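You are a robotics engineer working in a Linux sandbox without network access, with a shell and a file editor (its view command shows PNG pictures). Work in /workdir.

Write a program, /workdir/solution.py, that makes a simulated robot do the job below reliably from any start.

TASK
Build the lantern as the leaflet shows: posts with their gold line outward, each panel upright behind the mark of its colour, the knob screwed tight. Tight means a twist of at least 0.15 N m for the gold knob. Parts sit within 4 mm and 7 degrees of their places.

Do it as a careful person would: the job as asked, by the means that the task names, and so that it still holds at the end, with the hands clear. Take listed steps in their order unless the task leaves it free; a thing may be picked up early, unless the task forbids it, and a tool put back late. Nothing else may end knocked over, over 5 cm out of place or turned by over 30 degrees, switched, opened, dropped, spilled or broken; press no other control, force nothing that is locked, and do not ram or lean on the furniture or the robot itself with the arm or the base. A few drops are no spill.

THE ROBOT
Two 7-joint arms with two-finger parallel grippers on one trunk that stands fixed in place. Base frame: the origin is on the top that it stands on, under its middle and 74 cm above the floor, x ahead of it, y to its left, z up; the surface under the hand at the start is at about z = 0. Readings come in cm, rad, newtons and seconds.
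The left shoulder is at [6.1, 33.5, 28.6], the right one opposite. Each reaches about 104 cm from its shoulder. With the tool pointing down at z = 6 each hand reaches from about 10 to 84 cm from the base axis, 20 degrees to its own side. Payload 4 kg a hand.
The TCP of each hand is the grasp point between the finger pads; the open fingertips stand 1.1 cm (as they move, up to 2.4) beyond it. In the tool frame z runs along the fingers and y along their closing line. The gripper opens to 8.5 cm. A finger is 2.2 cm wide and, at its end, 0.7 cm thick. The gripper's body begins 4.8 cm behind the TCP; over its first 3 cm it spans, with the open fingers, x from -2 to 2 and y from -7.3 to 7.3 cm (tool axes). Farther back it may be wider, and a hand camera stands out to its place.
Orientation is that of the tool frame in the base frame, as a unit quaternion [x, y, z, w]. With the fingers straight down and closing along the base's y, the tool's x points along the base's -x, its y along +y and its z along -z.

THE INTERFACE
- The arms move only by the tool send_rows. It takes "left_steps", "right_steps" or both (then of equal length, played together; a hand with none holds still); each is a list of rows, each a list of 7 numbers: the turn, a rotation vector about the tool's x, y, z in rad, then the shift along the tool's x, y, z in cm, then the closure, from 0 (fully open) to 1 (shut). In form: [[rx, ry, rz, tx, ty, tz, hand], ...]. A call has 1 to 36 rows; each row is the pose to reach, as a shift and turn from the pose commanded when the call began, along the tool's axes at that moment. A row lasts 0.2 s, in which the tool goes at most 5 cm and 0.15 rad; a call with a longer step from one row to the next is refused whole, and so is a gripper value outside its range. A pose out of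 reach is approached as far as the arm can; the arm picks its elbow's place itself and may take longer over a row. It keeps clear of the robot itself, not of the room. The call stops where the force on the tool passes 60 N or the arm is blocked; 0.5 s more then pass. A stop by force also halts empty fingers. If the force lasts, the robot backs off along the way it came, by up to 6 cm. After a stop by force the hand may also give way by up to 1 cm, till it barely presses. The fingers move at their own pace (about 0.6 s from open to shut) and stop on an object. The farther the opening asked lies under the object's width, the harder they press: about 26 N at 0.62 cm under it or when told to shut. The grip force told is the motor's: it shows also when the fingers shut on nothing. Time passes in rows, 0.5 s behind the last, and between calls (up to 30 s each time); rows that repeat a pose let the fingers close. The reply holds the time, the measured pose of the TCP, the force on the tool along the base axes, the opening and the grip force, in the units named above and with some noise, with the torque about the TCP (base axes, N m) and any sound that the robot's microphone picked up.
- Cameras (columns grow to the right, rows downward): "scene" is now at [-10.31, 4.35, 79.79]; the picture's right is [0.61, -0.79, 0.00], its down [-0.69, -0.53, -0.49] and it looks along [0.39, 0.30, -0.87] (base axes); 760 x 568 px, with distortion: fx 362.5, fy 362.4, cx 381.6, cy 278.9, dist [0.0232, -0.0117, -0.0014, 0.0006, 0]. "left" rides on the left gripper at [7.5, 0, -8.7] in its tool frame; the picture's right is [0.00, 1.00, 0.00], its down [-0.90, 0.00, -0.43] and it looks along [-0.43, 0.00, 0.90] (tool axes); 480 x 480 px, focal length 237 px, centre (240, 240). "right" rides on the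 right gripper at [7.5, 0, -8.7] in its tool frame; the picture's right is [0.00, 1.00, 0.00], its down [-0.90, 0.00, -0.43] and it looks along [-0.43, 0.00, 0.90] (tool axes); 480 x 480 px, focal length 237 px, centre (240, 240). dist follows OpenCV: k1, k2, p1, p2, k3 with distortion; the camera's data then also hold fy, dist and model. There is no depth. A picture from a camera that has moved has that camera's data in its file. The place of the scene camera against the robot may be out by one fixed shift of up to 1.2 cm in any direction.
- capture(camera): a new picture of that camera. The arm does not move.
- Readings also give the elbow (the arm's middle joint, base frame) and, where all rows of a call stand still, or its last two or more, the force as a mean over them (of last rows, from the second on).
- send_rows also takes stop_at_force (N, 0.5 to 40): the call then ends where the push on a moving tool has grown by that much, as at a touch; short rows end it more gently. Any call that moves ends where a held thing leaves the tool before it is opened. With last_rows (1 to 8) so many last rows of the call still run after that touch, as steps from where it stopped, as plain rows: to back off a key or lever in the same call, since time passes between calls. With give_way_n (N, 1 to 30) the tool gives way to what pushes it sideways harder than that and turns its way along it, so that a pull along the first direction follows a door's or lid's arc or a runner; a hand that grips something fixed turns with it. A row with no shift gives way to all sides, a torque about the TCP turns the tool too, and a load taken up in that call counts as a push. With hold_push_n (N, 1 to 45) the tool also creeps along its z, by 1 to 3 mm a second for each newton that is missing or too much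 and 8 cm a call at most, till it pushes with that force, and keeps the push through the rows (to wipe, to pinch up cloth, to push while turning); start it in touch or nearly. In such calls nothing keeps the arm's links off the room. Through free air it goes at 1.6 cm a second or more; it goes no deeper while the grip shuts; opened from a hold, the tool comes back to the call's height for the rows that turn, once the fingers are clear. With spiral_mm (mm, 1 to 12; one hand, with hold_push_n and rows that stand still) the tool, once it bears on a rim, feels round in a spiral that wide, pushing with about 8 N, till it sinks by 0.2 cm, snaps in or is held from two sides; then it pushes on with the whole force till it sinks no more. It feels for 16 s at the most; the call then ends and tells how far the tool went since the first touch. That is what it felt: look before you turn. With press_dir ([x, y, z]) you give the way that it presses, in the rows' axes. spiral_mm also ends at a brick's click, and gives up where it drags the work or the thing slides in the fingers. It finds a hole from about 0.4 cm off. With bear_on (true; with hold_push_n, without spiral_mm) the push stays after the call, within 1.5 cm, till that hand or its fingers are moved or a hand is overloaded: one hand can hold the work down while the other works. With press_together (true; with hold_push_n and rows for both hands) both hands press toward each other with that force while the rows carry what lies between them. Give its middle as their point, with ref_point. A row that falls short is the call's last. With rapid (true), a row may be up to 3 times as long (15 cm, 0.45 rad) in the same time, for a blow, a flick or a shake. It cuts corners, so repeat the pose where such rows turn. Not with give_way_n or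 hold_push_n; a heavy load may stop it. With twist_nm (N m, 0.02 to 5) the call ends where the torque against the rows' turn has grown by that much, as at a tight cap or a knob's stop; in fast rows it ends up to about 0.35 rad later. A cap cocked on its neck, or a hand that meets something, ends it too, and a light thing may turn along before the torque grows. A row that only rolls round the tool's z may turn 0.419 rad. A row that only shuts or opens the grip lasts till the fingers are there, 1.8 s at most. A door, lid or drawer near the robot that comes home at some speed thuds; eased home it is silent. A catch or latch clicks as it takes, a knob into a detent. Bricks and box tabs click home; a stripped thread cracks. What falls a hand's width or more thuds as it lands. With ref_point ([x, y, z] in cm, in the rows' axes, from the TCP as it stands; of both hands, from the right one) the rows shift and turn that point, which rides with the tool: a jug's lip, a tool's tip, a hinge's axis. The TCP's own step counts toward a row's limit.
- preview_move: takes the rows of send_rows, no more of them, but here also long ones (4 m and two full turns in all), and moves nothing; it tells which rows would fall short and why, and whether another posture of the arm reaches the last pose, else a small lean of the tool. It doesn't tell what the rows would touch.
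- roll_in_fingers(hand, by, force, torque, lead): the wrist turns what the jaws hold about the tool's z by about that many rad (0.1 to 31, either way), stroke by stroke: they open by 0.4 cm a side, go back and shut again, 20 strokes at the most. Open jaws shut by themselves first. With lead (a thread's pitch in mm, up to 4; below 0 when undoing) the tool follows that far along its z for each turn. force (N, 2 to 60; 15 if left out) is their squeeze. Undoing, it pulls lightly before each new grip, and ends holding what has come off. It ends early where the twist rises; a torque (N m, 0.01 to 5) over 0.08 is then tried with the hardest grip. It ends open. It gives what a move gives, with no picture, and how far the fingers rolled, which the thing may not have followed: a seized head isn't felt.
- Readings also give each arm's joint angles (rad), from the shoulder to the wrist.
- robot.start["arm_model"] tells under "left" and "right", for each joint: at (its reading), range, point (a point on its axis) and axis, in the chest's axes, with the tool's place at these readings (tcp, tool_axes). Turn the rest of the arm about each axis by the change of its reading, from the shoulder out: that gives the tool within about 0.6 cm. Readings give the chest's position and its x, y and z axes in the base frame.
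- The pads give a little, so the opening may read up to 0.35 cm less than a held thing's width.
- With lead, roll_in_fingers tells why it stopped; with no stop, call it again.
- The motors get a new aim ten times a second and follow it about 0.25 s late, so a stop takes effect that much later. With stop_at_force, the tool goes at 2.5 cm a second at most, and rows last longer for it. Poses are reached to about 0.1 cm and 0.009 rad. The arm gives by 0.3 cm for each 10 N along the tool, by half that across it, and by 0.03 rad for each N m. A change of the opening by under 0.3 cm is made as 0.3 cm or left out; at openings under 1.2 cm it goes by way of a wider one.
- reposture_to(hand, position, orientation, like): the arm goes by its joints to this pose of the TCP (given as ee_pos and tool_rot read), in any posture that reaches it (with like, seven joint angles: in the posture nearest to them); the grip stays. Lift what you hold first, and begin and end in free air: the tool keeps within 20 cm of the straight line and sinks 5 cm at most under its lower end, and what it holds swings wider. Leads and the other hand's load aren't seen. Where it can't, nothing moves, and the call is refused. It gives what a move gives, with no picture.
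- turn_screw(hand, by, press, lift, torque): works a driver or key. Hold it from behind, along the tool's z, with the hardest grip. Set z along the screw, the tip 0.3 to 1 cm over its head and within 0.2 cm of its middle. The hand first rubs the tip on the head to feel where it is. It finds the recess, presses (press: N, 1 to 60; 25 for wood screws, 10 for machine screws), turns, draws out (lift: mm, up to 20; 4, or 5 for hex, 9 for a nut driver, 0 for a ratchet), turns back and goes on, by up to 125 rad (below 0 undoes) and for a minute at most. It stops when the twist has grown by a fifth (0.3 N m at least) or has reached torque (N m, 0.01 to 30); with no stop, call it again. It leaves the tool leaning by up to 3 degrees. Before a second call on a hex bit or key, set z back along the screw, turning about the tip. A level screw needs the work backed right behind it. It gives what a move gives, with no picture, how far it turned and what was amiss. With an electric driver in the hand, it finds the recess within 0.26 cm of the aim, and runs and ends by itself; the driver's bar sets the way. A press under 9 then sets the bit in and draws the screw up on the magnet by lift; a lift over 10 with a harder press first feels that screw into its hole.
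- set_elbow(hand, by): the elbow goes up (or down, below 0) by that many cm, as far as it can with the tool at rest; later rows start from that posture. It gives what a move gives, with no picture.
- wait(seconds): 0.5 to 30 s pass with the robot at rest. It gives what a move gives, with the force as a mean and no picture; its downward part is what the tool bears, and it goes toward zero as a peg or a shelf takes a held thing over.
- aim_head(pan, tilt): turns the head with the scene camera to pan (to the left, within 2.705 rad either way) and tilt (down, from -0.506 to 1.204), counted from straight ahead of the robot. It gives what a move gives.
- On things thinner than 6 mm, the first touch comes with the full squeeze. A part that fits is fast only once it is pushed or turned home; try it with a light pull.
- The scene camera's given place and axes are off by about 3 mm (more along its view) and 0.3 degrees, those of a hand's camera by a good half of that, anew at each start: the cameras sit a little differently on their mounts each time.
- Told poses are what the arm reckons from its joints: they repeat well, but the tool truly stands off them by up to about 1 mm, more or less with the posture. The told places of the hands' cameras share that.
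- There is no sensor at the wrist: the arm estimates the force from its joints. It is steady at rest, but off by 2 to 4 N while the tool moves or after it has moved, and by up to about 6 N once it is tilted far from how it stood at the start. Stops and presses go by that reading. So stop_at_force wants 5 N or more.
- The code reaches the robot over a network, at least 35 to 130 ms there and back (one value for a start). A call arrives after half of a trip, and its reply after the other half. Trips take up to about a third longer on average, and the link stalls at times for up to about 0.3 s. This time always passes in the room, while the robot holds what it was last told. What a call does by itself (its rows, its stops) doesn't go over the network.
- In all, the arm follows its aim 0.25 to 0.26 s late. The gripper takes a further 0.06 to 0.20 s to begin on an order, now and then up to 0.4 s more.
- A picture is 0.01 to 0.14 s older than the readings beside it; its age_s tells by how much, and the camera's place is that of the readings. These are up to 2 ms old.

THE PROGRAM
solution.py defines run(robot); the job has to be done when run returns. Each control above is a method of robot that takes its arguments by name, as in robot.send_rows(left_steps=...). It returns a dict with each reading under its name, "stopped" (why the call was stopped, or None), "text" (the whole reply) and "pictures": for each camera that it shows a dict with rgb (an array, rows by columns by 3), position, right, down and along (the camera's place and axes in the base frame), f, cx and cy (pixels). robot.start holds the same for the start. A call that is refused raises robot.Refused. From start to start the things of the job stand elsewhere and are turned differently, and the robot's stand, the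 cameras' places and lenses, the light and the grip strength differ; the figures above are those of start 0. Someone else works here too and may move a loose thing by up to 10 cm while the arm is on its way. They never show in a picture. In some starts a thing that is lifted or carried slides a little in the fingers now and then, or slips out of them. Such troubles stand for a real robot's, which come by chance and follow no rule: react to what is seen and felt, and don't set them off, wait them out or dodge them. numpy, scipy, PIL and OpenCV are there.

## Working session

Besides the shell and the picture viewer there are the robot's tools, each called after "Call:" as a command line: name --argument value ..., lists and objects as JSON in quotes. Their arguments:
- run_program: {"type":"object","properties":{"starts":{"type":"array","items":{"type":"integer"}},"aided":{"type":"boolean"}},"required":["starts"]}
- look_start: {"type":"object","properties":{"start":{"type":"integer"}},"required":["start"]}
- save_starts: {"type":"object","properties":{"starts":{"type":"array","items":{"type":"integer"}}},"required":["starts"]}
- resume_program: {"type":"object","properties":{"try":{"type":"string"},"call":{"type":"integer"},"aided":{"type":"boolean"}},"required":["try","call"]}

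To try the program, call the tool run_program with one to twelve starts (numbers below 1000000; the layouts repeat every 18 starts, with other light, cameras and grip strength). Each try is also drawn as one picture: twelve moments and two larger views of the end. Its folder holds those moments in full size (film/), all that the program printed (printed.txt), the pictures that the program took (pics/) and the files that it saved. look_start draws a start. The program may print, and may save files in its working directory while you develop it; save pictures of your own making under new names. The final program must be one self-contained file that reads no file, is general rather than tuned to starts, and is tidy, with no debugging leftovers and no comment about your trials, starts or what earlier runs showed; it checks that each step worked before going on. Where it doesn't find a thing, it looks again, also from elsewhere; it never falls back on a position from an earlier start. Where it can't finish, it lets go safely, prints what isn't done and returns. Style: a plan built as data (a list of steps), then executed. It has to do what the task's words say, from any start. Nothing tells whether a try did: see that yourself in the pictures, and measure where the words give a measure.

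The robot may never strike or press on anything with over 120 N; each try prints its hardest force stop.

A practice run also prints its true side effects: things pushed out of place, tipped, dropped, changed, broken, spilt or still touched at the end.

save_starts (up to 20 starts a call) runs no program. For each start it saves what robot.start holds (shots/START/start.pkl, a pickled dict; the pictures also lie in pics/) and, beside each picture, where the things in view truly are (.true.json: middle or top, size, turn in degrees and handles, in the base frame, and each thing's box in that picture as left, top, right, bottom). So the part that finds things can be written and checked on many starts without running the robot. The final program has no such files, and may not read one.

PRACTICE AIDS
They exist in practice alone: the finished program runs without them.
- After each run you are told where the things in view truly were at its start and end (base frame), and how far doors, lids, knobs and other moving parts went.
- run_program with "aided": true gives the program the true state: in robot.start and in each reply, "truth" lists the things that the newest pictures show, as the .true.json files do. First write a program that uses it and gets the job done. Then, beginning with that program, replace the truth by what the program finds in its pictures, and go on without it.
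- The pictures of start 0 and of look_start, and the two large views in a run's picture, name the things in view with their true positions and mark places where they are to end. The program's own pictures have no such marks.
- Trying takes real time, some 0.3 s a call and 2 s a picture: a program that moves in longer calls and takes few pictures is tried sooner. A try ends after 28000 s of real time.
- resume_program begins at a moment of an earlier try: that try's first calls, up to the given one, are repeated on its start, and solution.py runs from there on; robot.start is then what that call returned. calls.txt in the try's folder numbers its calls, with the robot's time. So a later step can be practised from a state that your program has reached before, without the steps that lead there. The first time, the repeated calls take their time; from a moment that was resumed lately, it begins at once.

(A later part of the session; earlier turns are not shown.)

```bash
cd /workdir; ls; wc -l src/* dev/*.py; cat src/a_geometry.py src/b_things.py
```

```text
dev
pics
runs
shots
solution.py
src
start0
  182 src/a_geometry.py
   95 src/b_things.py
  144 src/c_arm.py
  246 src/d_vision.py
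  170 src/e_plan.py
  331 src/f_job.py
   81 src/z_dev.py
   63 dev/base.py
   11 dev/crop.py
   32 dev/env.py
   20 dev/exp_survey.py
   92 dev/kin.py
   10 dev/mont.py
    8 dev/patch.py
   12 dev/t1.py
   14 dev/t2.py
   29 dev/t3.py
   21 dev/t4.py
   12 dev/t5.py
   25 dev/t6.py
   31 dev/t7.py
   29 dev/t8.py
  117 dev/vis.py
 1775 total
"""Builds the six-sided lantern with the left arm and its hand camera.

Lengths are in cm and angles in rad; poses are 4 x 4 matrices in the base frame.
Every thing is a set of convex pieces, which serve to find it in pictures and to
keep the arm clear of it.
"""
from collections import namedtuple
from copy import copy
from functools import lru_cache
from itertools import combinations, product

import cv2
import numpy as np
from scipy.optimize import linear_sum_assignment
from scipy.spatial import ConvexHull, cKDTree
from scipy.spatial.transform import Rotation


class Trouble(Exception):
    """A step did not work out as planned."""


class Slipped(Trouble):
    """The held part has left the fingers."""


# ---------------------------------------------------------------- geometry

X, Y, Z = np.eye(3)
DEG = np.pi / 180
SIXTH = np.pi / 3
inv, norm = np.linalg.inv, np.linalg.norm


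def shift(x=0.0, y=0.0, z=0.0):
    pose = np.eye(4)
    pose[:3, 3] = x, y, z
    return pose


def spin(axis, angle=1.0):
    pose = np.eye(4)
    pose[:3, :3] = cv2.Rodrigues(np.asarray(axis, float) * angle)[0]
    return pose


def screw(six):
    """The pose for a shift and a rotation vector."""
    return shift(*six[:3]) @ spin(six[3:])


def unscrew(pose):
    return np.r_[pose[:3, 3], Rotation.from_matrix(pose[:3, :3]).as_rotvec()]


def moved(pose, points):
    return points @ pose[:3, :3].T + pose[:3, 3]


def thinned(points, pitch):
    return points[np.unique(np.round(points / pitch), axis=0, return_index=True)[1]]


def heading(pose):
    return np.arctan2(pose[1, 0], pose[0, 0])


def tilt(pose):
    return np.arccos(np.clip(pose[2, 2], -1, 1))


def pointing_down(yaw, lean):
    """A tool that points down; a lean above 0 puts its camera on the under side."""
    return spin(Z, yaw) @ spin(Y, np.pi - lean)


class Piece:
    """A convex solid of one colour."""

    def __init__(self, points, colour=None, pose=np.eye(4)):
        points = moved(pose, np.array(points, float))
        hull = ConvexHull(points)
        self.colour = colour
        self.corners = points[hull.vertices]
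        self.triangles = points[hull.simplices]
        self.planes = hull.equations[np.unique(hull.equations.round(3) + 0.0, axis=0, return_index=True)[1]]

    def edges(self):
        """Each edge's two ends and the normals of its two faces."""
        on = abs(self.corners @ self.planes[:, :3].T + self.planes[:, 3]) < 2e-3
        for i, j in combinations(range(len(on)), 2):
            faces = self.planes[on[i] & on[j], :3]
            if len(faces) == 2:
                yield self.corners[i], self.corners[j], faces[0], faces[1]

    def skin(self, pitch):
        """Points all over the surface, about pitch apart."""
        points = []
        for a, b, c in self.triangles:
            n = int(np.ceil(max(norm(b - a), norm(c - a), norm(c - b)) / pitch))
            u, v = (np.array([(i, j) for i in range(n + 1) for j in range(n + 1 - i)]) / n).T
            points.append(a + u[:, None] * (b - a) + v[:, None] * (c - a))
        return thinned(np.concatenate([self.corners] + points), pitch / 1.3)


def box(xs, ys, zs, colour=None, pose=np.eye(4)):
    """A box; a single number for xs or ys is a width about the middle."""
    xs, ys = ((-s / 2, s / 2) if np.isscalar(s) else s for s in (xs, ys))
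    return Piece(list(product(xs, ys, zs)), colour, pose)


def lathe(sides, profile, colour=None, pose=np.eye(4)):
    """A many-sided solid from (radius, height) pairs, with a corner on the x axis."""
    angles = np.arange(sides) * 2 * np.pi / sides
    return Piece([(r * np.cos(a), r * np.sin(a), z) for r, z in profile for a in angles], colour, pose)


class Solid:
    """Several convex pieces, for quick tests on many points."""

    def __init__(self, pieces):
        self.pieces = pieces
        self.planes = np.concatenate([p.planes for p in pieces])
        self.firsts = np.cumsum([0] + [len(p.planes) for p in pieces[:-1]])
        self.corners = np.concatenate([p.corners for p in pieces])
        self.first_corners = np.cumsum([0] + [len(p.corners) for p in pieces[:-1]])
        self.low, self.high = self.corners.min(0), self.corners.max(0)
        self.middle = (self.low + self.high) / 2
        self.radius = norm(self.corners - self.middle, axis=1).max()

    def distances(self, points):
        """From each point to each piece."""
        return np.maximum.reduceat(points @ self.planes[:, :3].T + self.planes[:, 3], self.firsts, axis=1)

    def hides(self, points, eye, slack=0.03):
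        """Which points lie behind the solid as seen from the eye."""
        rays = points - eye
        height = self.planes[:, :3] @ eye + self.planes[:, 3] + slack
        rate = rays @ self.planes[:, :3].T
        cross = -height / np.where(abs(rate) < 1e-9, 1e-9, rate)
        enter = np.maximum.reduceat(np.where(rate <= -1e-9, cross, 0), self.firsts, axis=1)
        leave = np.minimum.reduceat(np.where(rate > -1e-9, cross, 1), self.firsts, axis=1)
        return (np.maximum(enter, 0) < np.minimum(leave, 1)).any(1)


# ---------------------------------------------------------------- the hand

OPEN = 8.5


def linkage(width):
    """The angle of the finger links and the place (y, z) of a fingertip's pivot."""
    angle = np.arccos((width / 2 - 0.57) / np.hypot(3.7, 4.4)) - np.arctan2(4.4, 3.7)
    return angle, np.array([width / 2 + 0.75, -7.75 + 3.7 * np.sin(angle) + 4.4 * np.cos(angle)])


def fingertip(width):
    """How far the fingertips stand beyond the TCP."""
    return linkage(width)[1][1] + 4.45


@lru_cache(None)
def hand(width):
    """The gripper, its camera and the wrist in the tool frame."""
    angle, pivot = linkage(width)
    driver, spring = np.array([3.06, -8.35]), np.array([1.32, -7.75])
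    knuckle = driver + 3.17 * np.array([np.cos(angle - 0.12), np.sin(angle - 0.12)])
    coupler = pivot + (1.8, -0.65)
    ring = np.array([(np.cos(a), np.sin(a)) for a in np.arange(8) * np.pi / 4])
    pad = [(width / 2 + y, pivot[1] + z) for y, z in ((0, 0.6), (0, 4.45), (0.7, 4.45), (1.35, 1.4))]
    outlines = [(1.1, pad),
                (1.35, [*(pivot + 0.6 * ring), *(coupler + 0.6 * ring), pad[3]]),
                (1.95, [*(pivot + 0.55 * ring), *(spring + 0.55 * ring)]),
                (1.4, [*(driver + 0.8 * ring), *(knuckle + 0.8 * ring), *(coupler + 0.6 * ring)])]
    fingers = [Piece([(x, side * y, z) for y, z in outline for x in (-half, half)])
               for half, outline in outlines for side in (-1, 1)]
    return Solid(fingers + [box(4.0, 4.6, (-8, -4.8)),
                            lathe(12, [(2.2, -6.5), (3.9, -9.5), (3.9, -14.2)]),
                            box((-5.7, 0), 5.0, (-13, -8)),
                            box((0, 10.0), 4.8, (-12.5, -8)),
                            box((0, 8.5), 10.0, (-19.5, -14.5)),
                            lathe(10, [(5.0, -14.2), (5.0, -32)])])
# ---------------------------------------------------------------- the things

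FOOT_TOP, ROD_TOP, RING = 2.0, 19.7, 7.2
TENON, SHOULDER, POST_LENGTH = 1.4, 12.35, 13.6
PANEL_HEIGHT, PLATE, ROOF_TOP = 10.8, 0.8, 4.6
CROWN_SEAT = FOOT_TOP - TENON + SHOULDER
CORNERS = [spin(Z, k * SIXTH) @ shift(RING) for k in range(6)]
SIDES = [spin(Z, (k + 0.5) * SIXTH) for k in range(6)]
POST_SLOTS = [shift(x, y, 0.9) for x, y in product((-2.5, 2.5), (-5.5, 0, 5.5))]
PANEL_SLOTS = [shift(x, y, 0.6) for x, y in product((-4.2, 4.2), (-4.0, 0, 4.0))]


def post_pieces():
    body = (TENON, SHOULDER)
    core = [(0.61, 0), (0.234, 0.655), (-0.684, 0.125), (-0.684, -0.125), (0.234, -0.655)]
    pieces = [Piece([(x, y, z) for x, y in core for z in body], "red"),
              box(1.08, 1.08, (0, TENON), "tan"),
              lathe(4, [(0.495, SHOULDER), (0.495, POST_LENGTH - 0.4), (0.18, POST_LENGTH)], "tan", spin(Z, np.pi / 4))]
    for side, rail in product((-1, 1), ((0.28, 0.53), (-0.53, -0.28))):
        pieces.append(box((0.3, 0.96), rail, body, "red", spin(Z, side * 2 * SIXTH)))
    return pieces


class Shape:
    """What all things of one kind share: their solid, edges and points to look at."""

    def __init__(self, pieces, prints=(), repeat=2 * np.pi, pitch=1.0, rests=(np.eye(4),)):
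        self.solid, self.repeat, self.rests = Solid(pieces), repeat, rests
        self.skin = thinned(np.concatenate([piece.skin(max(pitch, 0.9)) for piece in pieces]), 0.5)
        lines = [edge for piece in pieces for edge in piece.edges()]
        lines += [(a, b, Z, -Z) for piece in prints for a, b, *faces in piece.edges() if np.max(faces, axis=0)[2] > 0.99]
        edges = np.array([(a + (b - a) * part, (b - a) / norm(b - a), first, second) for a, b, first, second in lines
                          for part in np.linspace(0, 1, 2 * int(norm(b - a) / pitch * 2 + 1) + 1)[1::2]])
        point, _, first, second = edges.transpose(1, 0, 2)
        bare = [self.solid.distances(point + 0.02 * way).min(1) > 0
                for way in (first + second, 2 * first - second, 2 * second - first)]
        self.edges = edges[np.all(bare, axis=0) | ((first * second).sum(1) < -0.99)]
        probes = []
        for piece in [*pieces, *prints]:
            for point in piece.skin(pitch):
                normal = piece.planes[piece.planes @ np.r_[point, 1] > -1e-3, :3].mean(0)
                inward = (piece.corners.mean(0) - point) * (0.12 if piece in pieces else 0.4)
                probes.append((point + inward, normal, piece.colour))
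        self.probes, self.normals, self.colours = map(np.array, zip(*probes))


SHAPES = {
    "foot": Shape([lathe(6, [(9.2, 0), (9.2, FOOT_TOP)], "brown"), lathe(8, [(0.3, FOOT_TOP), (0.3, ROD_TOP)], "any")],
                  [box(1.2, 1.2, (FOOT_TOP - 0.02, FOOT_TOP), "any", corner) for corner in CORNERS]
                  + [box((6.8, 7.68), 3.68, (FOOT_TOP - 0.02, FOOT_TOP), "mark", side) for side in SIDES], SIXTH),
    "crown": Shape([lathe(6, [(9.0, 0), (9.0, PLATE)], "brown"), lathe(6, [(2.0, PLATE), (2.0, 2.55), (1.72, 2.8)], "brown")],
                   [box(0.86, 0.86, (PLATE - 0.02, PLATE), "brown", corner) for corner in CORNERS], SIXTH),
    "roof": Shape([lathe(6, [(10.0, 0), (10.0, 0.8), (2.4, 3.2)], "red"), lathe(20, [(1.46, 3.2), (1.46, ROOF_TOP)], "red")],
                  repeat=SIXTH),
    "lamp": Shape([lathe(20, [(1.95, 0), (1.95, 2.6)], "white"), lathe(20, [(1.56, 2.6), (1.32, 4.0), (0.78, 4.8)], "gold")],
                  repeat=0, pitch=0.7),
    "knob": Shape([lathe(20, [(1.37, 0), (1.37, 1.35), (0.65, 1.75)], "gold"),
                   lathe(20, [(0.6, 1.75), (0.88, 2.4), (0.1, 3.3)], "gold")],
                  repeat=0, pitch=0.6, rests=(np.eye(4), shift(-1, 0, 1.33) @ spin(Y, np.pi / 2))),
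    "post": Shape(post_pieces(), pitch=0.6),
    "panel": Shape([box(6.2, 0.4, (0, PANEL_HEIGHT), "any")], repeat=np.pi, pitch=0.8),
    "post rack": Shape([box(9.5, 15.9, (0, 2.4), "tan")], repeat=np.pi),
    "panel rack": Shape([box(17.0, 11.5, (0, 2.2), "tan")], repeat=np.pi),
    "carton": Shape([box(22.0, 15.0, (0, 12.0), "tan")], repeat=np.pi, pitch=2.5),
    "leaflet": Shape([Piece([(x, y, z) for x, z in ((7, 0), (-7, 0), (-7, 26.6)) for y in (-21, 21)], "white")], pitch=2.5),
}


class Thing:
    """One thing in the room; it moves with its holder, if it has one."""

    def __init__(self, kind, pose, holder=None):
        self.kind, self.shape, self.pose = kind, SHAPES[kind], pose
        self.holder, self.load, self.colour = None, [], None
        self.put_on(holder)

    def put_on(self, holder):
        if self.holder:
            self.holder.load.remove(self)
        if holder:
            holder.load.append(self)
        self.holder = holder

    @property
    def group(self):
        return [self, *self.load]

    @property
    def place(self):
        return self.pose[:3, 3]

    def move_to(self, pose):
        change = pose @ inv(self.pose)
        for thing in self.group:
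            thing.pose = change @ thing.pose
```

```bash
cd /workdir; cat src/c_arm.py src/e_plan.py
```

```text
# ---------------------------------------------------------------- the arm

class Chain:
    """Forward and inverse kinematics of one arm."""

    def __init__(self, start, side):
        model = start["arm_model"][side]
        axes, origin = np.array(start["chest axes"], float).T, np.array(start["chest position"], float)
        self.at = np.array(model["at"])
        self.low, self.high = np.array(model["range"]).T
        self.points = np.array(model["point"]) @ axes.T + origin
        self.axes = np.array(model["axis"]) @ axes.T
        self.axes /= norm(self.axes, axis=1)[:, None]
        self.tcp = axes @ model["tcp"] + origin
        self.tool = Rotation.from_matrix(axes @ np.array(model["tool_axes"]).T).as_matrix()
        self.base = self.points[0, :2]
        self.shoulder = np.r_[self.base, self.points[1, 2]]
        upright, points, _ = self.forward(np.zeros(7))
        self.links = np.diff([*points[1::2, 2], upright[2, 3]])

    def forward(self, angles):
        """The tool's pose, and a point on each joint's axis and its direction."""
        turn, offset = np.eye(3), np.zeros(3)
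        points, axes = np.empty((7, 3)), np.empty((7, 3))
        for i in range(7):
            points[i], axes[i] = turn @ self.points[i] + offset, turn @ self.axes[i]
            turn = turn @ cv2.Rodrigues(self.axes[i] * (angles[i] - self.at[i]))[0]
            offset = points[i] - turn @ self.points[i]
        pose = shift(*(turn @ self.tcp + offset))
        pose[:3, :3] = turn @ self.tool
        return pose, points, axes

    def postures(self, pose, swivel):
        """Joint angles for a pose with the third joint at swivel, the links' small side offsets left out."""
        wrist = pose[:3, 3] - self.links[2] * pose[:3, 2] - self.shoulder
        upper, lower = self.links[:2]
        bend = np.arccos(np.clip((wrist @ wrist - upper ** 2 - lower ** 2) / (2 * upper * lower), -1, 1))
        ahead, aside = lower * np.sin(bend) * np.cos(swivel), lower * np.sin(bend) * np.sin(swivel)
        out = wrist[0] ** 2 + wrist[1] ** 2 - aside ** 2
        if out < 25 or not 0.3 < bend < self.high[3]:
            return []
        swing = np.arctan2(aside, out ** 0.5) - np.arctan2(wrist[1], wrist[0])
        pitch = np.arctan2(out ** 0.5, wrist[2]) - np.arctan2(ahead, upper + lower * np.cos(bend))
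        rest = (spin(Z, -swing) @ spin(Y, pitch) @ spin(Z, swivel) @ spin(Y, bend)).T[:3, :3] @ pose[:3, :3]
        both = [np.array([swing, pitch, swivel, bend, np.arctan2(flip * rest[1, 2], flip * rest[0, 2]),
                          flip * np.arccos(np.clip(rest[2, 2], -1, 1)), np.arctan2(-flip * rest[2, 1], flip * rest[2, 0])])
                for flip in (1, -1)]
        return [angles for angles in both if (abs(angles) < self.high - 0.09).all() and abs(swing) < 2.4]

    def reach(self, pose, near):
        """The posture for a pose that follows on from a near one, or None."""
        return next((angles for angles in self.postures(pose, near[2]) if abs(angles - near).max() < 1.3), None)

    def exact(self, pose, angles):
        """Corrects a posture for the links' side offsets."""
        for _ in range(3):
            now, points, axes = self.forward(angles)
            error = np.r_[(pose - now)[:3, 3] / 30, unscrew(pose @ inv(now))[3:]]
            jacobian = np.c_[np.cross(axes, now[:3, 3] - points) / 30, axes].T
            angles = angles + jacobian.T @ np.linalg.solve(jacobian @ jacobian.T + 1e-3 * np.eye(6), error)
        return angles


class Arm:
    """Moves one arm and keeps track of what it was last told and what it read."""

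    def __init__(self, robot, side):
        self.robot, self.side = robot, side
        self.chain = Chain(robot.start, side)
        self.reply = robot.start
        self.aim = self.pose
        self.closure = 1 - min(self.width, OPEN) / OPEN

    def reading(self, name):
        return np.array(self.reply[f"{self.side}_{name}"], float)

    @property
    def pose(self):
        pose = shift(*self.reading("ee_pos"))
        pose[:3, :3] = Rotation.from_quat(self.reading("tool_rot")).as_matrix()
        return pose

    @property
    def angles(self):
        return self.reading("joint angles")

    @property
    def width(self):
        return float(self.reading("gripper_width"))

    def call(self, control, aim, **arguments):
        """Runs one control; tells whether it was stopped."""
        try:
            self.reply = getattr(self.robot, control)(**arguments)
        except self.robot.Refused as refusal:
            raise Trouble(f"the robot refused a move ({refusal})")
        stopped = self.reply["stopped"]
        self.aim = self.pose if stopped or aim is None else aim
        if stopped and "left the tool" in stopped:
            raise Slipped("the part slipped out of the fingers")
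        return bool(stopped)

    def rows(self, poses, **options):
        rows = [[*map(float, np.roll(unscrew(inv(self.aim) @ pose), 3)), self.closure] for pose in poses]
        return self.call("send_rows", poses[-1], **{f"{self.side}_steps": rows}, **options)

    def line(self, goal, step=2.5, **options):
        """Goes straight to a pose and rests there; tells whether it was stopped on the way."""
        start, way = self.aim, unscrew(inv(self.aim) @ goal)
        count = int(max(1, np.ceil(norm(way[:3]) / step), np.ceil(norm(way[3:]) / 0.12)))
        poses = [start @ screw(way * k / count) for k in range(1, count + 1)] + [goal]
        return any(self.rows(poses[i:i + 36], **options) for i in range(0, len(poses), 36))

    def go(self, goal, step=2.5, **options):
        """A straight move that has to arrive."""
        if self.line(goal, step, **options):
            raise Trouble("the hand met something on its way")
        self.arrived(goal)

    def arrived(self, goal):
        miss = unscrew(inv(goal) @ self.pose)
        if norm(miss[:3]) > 0.4 or norm(miss[3:]) > 0.04:
            self.aim = self.pose
            raise Trouble("the arm fell short of its aim")

    def settle(self, goal):
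        """Takes out what the arm's reading is still off from a pose."""
        for _ in range(3):
            miss = unscrew(inv(self.pose) @ goal)
            if norm(miss[:3]) < 0.02 and norm(miss[3:]) < 0.0015:
                break
            self.rows([self.aim @ screw(miss)] * 3)

    def grip(self, width):
        self.closure = float(1 - width / OPEN)
        self.rows([self.aim] * 4)

    def swing(self, angles, pose=None):
        """Goes by the joints to a posture."""
        pose = self.chain.forward(angles)[0] if pose is None else pose
        if self.call("reposture_to", pose, hand=self.side, position=pose[:3, 3].tolist(),
                     orientation=Rotation.from_matrix(pose[:3, :3]).as_quat().tolist(), like=angles.tolist()):
            raise Trouble("the arm met something on its way")
        self.arrived(pose)
# ---------------------------------------------------------------- planning grips and paths

Handling = namedtuple("Handling", "width opening rise yaws leans spots")
Grasp = namedtuple("Grasp", "pose cost")
Move = namedtuple("Move", "cost part goal grasp pick_angles place_angles")

# Per kind: its width in the fingers, their opening beforehand, how high it is lifted straight up, the ways
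# the fingers may close and lean in degrees, and spots (sideways, lowest finger corner, fingertip overhang).
HANDLING = {
    "foot": Handling(0.6, 3.0, 1.5, range(0, 360, 30), (0, -15, 15, -30, 30), [(0, 15.5, 1.0)]),
    "lamp": Handling(3.85, 5.8, 5.0, range(0, 360, 20), (0, 20, -20, 36, 40, -56, -62), [(0, 0.35, 1.0)]),
    "post": Handling(1.55, 3.0, 15.5, (90, 270), (0, 10, -10, 18, -18, 25, -25, 32, -32, 40, -40),
                     [(-0.16, 9.7, 1.0), (-0.16, 10.4, 1.0)]),
    "panel": Handling(0.4, 2.0, 12.5, (0, 180), (0, 10, -10, 18, -18, 25, -25, 32, -32, 40, -40),
                      [(0, 8.5, 1.0), (0.6, 8.8, 1.0), (-0.6, 8.8, 1.0)]),
    "crown": Handling(3.45, 5.5, 4.0, range(0, 360, 60), (0, 12, -12, 24, -24, -36, -46, -55, -62), [(0, 1.05, 0.8)]),
    "roof": Handling(2.9, 5.0, 4.0, range(0, 360, 30), (0, 12, -12, -24, -36), [(0, 3.42, 0.7)]),
    "knob": Handling(2.75, 4.6, 5.0, range(0, 360, 30), (0, 45, -45), [(0, 0.22, 0.45)]),
}
BACK_OFF = 7.0
NEEDED = np.array([0.12] * 2 + [0.3] * 6 + [0.4, 0.6, 0.6, 0.6, 0.8, 0.8])


@lru_cache(None)
def grasps(kind):
    """The tool's poses on a part, in the part's own frame."""
    handling = HANDLING[kind]
    found = []
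    for yaw, lean, (index, (side, floor, overhang)) in product(handling.yaws, handling.leans, enumerate(handling.spots)):
        height = floor + overhang * np.cos(lean * DEG) + 1.1 * abs(np.sin(lean * DEG))
        pose = shift(side, 0, height) @ pointing_down(yaw * DEG, lean * DEG) @ shift(z=overhang - fingertip(handling.width))
        found.append(Grasp(pose, (lean / 25) ** 2 + 0.5 * (index > 0)))
    return found


def tube(a, b, radius):
    """Points on an upright or slanting column from a to b."""
    ring = [radius * np.array([np.cos(angle), np.sin(angle), 0]) for angle in np.arange(12) * np.pi / 6]
    return (np.linspace(a, b, int(norm(np.subtract(b, a)) / 2) + 2)[:, None] + ring).reshape(-1, 3)


class Space:
    """The room that the things and the robot's own parts leave for the arm."""

    def __init__(self, chain, fixed, things):
        self.chain = chain
        self.points = np.concatenate([fixed] + [moved(thing.pose, thing.shape.skin) for thing in things])
        self.tall = self.points[self.points[:, 2] > 10][::3]

    def gaps(self, pose, solid, extra=np.zeros((0, 3))):
        """The room round each piece of a solid, up to 4 cm."""
        near = self.points[norm(self.points - moved(pose, solid.middle), axis=1) < solid.radius + 4]
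        local = moved(inv(pose), np.r_[near, extra])
        local = local[((local > solid.low - 4) & (local < solid.high + 4)).all(1)]
        above_table = np.minimum.reduceat(moved(pose, solid.corners)[:, 2], solid.first_corners)
        return np.minimum(solid.distances(local).min(0, initial=4), above_table)

    def room(self, angles, width, load=None):
        """The least room round the hand, and round the forearm and the load."""
        pose, joints, _ = self.chain.forward(angles)
        upper_arm = tube(joints[1], joints[3], 5.5)
        forearm = np.linspace(joints[3], joints[5], 7)[1:]
        tall = self.tall[norm(self.tall - forearm[3], axis=1) < 25]
        rest = min(norm(tall[:, None] - forearm, axis=2).min(initial=10), forearm[:, 2].min()) - 5
        if load:
            rest = min(rest, self.gaps(pose @ load[1], load[0].shape.solid, upper_arm).min())
        return self.gaps(pose, hand(width), upper_arm).min(), rest

    def strain(self, angles):
        """How awkward a posture is: near the joints' ends, twisted, or with a straight wrist."""
        spare = np.minimum(angles - self.chain.low, self.chain.high - angles)
        return (3 * (ramp(spare, 0.45, 0.1) ** 2).sum() + 3 * ramp(abs(angles[5]), 0.45, 0.1)
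                + abs(angles[2]) + ramp(abs(angles[4]), 1.2, 2.5))

    def follow(self, stops):
        """Cost and best posture at the first of some (pose, opening) stops, for going on to all the others."""
        options = []
        for swivel in (0, 0.4, -0.4, 0.8, -0.8, 1.2, -1.2):
            for first in self.chain.postures(stops[0][0], swivel):
                postures = [self.chain.reach(pose, first) for pose, _ in stops]
                if all(angles is not None for angles in postures):
                    options.append((max(map(self.strain, postures)) + abs(np.array(postures) - first).max(), postures))
            if options and min(cost for cost, _ in options) < abs(swivel) + 0.6:
                break
        crowding = 0
        for pose, width in stops if options else ():
            ratio = self.gaps(pose, hand(width)) / NEEDED
            if ratio.min() < 1:
                return np.inf, None
            crowding = max(crowding, 2 * (ramp(ratio, 3, 1) ** 2).sum())
        for cost, postures in sorted(options, key=lambda option: option[0]):
            rooms = [self.room(self.chain.exact(stops[i][0], postures[i]), stops[i][1]) for i in (0, -1)]
            if (np.array(rooms) > (0.05, 1)).all():
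                return cost + crowding, postures[0]
        return np.inf, None

    def access(self, pose, handling, rise):
        """Cost and posture for coming to a pose with open fingers and for lifting the part from there."""
        if pose[2, 2] > -0.3:
            return np.inf, None
        return self.follow([(pose @ shift(z=-back), handling.opening) for back in (0, 2.5, BACK_OFF)]
                           + [(shift(z=up) @ pose, handling.width) for up in (0, rise / 3, rise)])

    def route(self, start, goal, width, load):
        """Postures that lead clear of everything from one posture to another."""
        def room(angles):
            return min(self.room(angles, width, load))

        def exits(angles):
            pose = self.chain.forward(angles)[0]
            out = pose[:2, 3] - self.chain.base
            ways = [shift(*(out * (42 / norm(out) - 1) * pull), up) for up, pull in product((5, 12, 20, 28), (0, 0.3, 0.7))]
            return [angles] + [q for q in (self.chain.reach(way @ pose, angles) for way in ways) if q is not None]

        ends = [(self.chain.forward(angles)[0][:3, 3], room(angles)) for angles in (start, goal)]

        @lru_cache(None)
        def clear(i, j):
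            a, b = nodes[i], nodes[j]
            count = int(abs(b - a) @ (60, 60, 30, 45, 25, 30, 10) / 4) + 2
            for angles in np.random.default_rng(0).permutation(np.linspace(a, b, count)):
                place = self.chain.forward(angles)[0][:3, 3]
                if room(angles) < min(3, *(min(0.7 * gap, gap - 0.1) + 0.1 * norm(place - end) for end, gap in ends)):
                    return False
            return True

        if abs(goal - start).max() < 1e-3:
            return []
        outs, ins = exits(start), exits(goal)
        nodes = outs + ins
        paths = [list(dict.fromkeys((0, i, j, len(outs)))) for i, j in product(range(len(outs)), range(len(outs), len(nodes)))]
        paths.sort(key=lambda path: sum(norm((nodes[i] - nodes[j])[:4]) + 0.1 for i, j in zip(path, path[1:])))
        for path in paths:
            if all(clear(i, j) for i, j in zip(path, path[1:])):
                return [nodes[i] for i in path[1:]]
        raise Trouble("there is no clear way for the arm")


def choose_move(parts, places, drop, space_without):
    """The best next move such that every part still gets one of the places; None if there is none.

    Each place is a list of equally good poses; the part comes down to it from drop above.
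    """
    handling, options = HANDLING[parts[0].kind], grasps(parts[0].kind)
    spaces, goals = [space_without(part) for part in parts], np.array(places)
    base = np.array([grasp.cost for grasp in options])
    picks, puts = np.zeros((len(parts), len(options))), np.zeros((*goals.shape[:2], len(options)))
    known = {}

    def access(index, pose, rise):
        key = index, rise, (pose.round(2) + 0.0).tobytes()
        if key not in known:
            known[key] = spaces[index].access(pose, handling, rise)
        return known[key]

    while True:
        total = (picks[:, None, None] + puts + base).reshape(len(parts), len(places), -1)
        moves, settled = [], True
        for i, j in zip(*linear_sum_assignment(np.minimum(total.min(2), 1e3))):
            variant, k = divmod(total[i, j].argmin(), len(options))
            if np.isinf(total[i, j].min()):
                continue
            picks[i, k], pick = access(i, parts[i].pose @ options[k].pose, handling.rise)
            if pick is not None:
                puts[j, variant, k], place = access(0, goals[j, variant] @ options[k].pose, drop)
                moves.append(Move(picks[i, k] + puts[j, variant, k] + base[k], parts[i], goals[j, variant],
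                                  options[k].pose, pick, place))
            settled &= picks[i, k] + puts[j, variant, k] + base[k] < total[i, j].min() + 0.5
        if settled:
            return sorted(moves, key=lambda move: move.cost)
```

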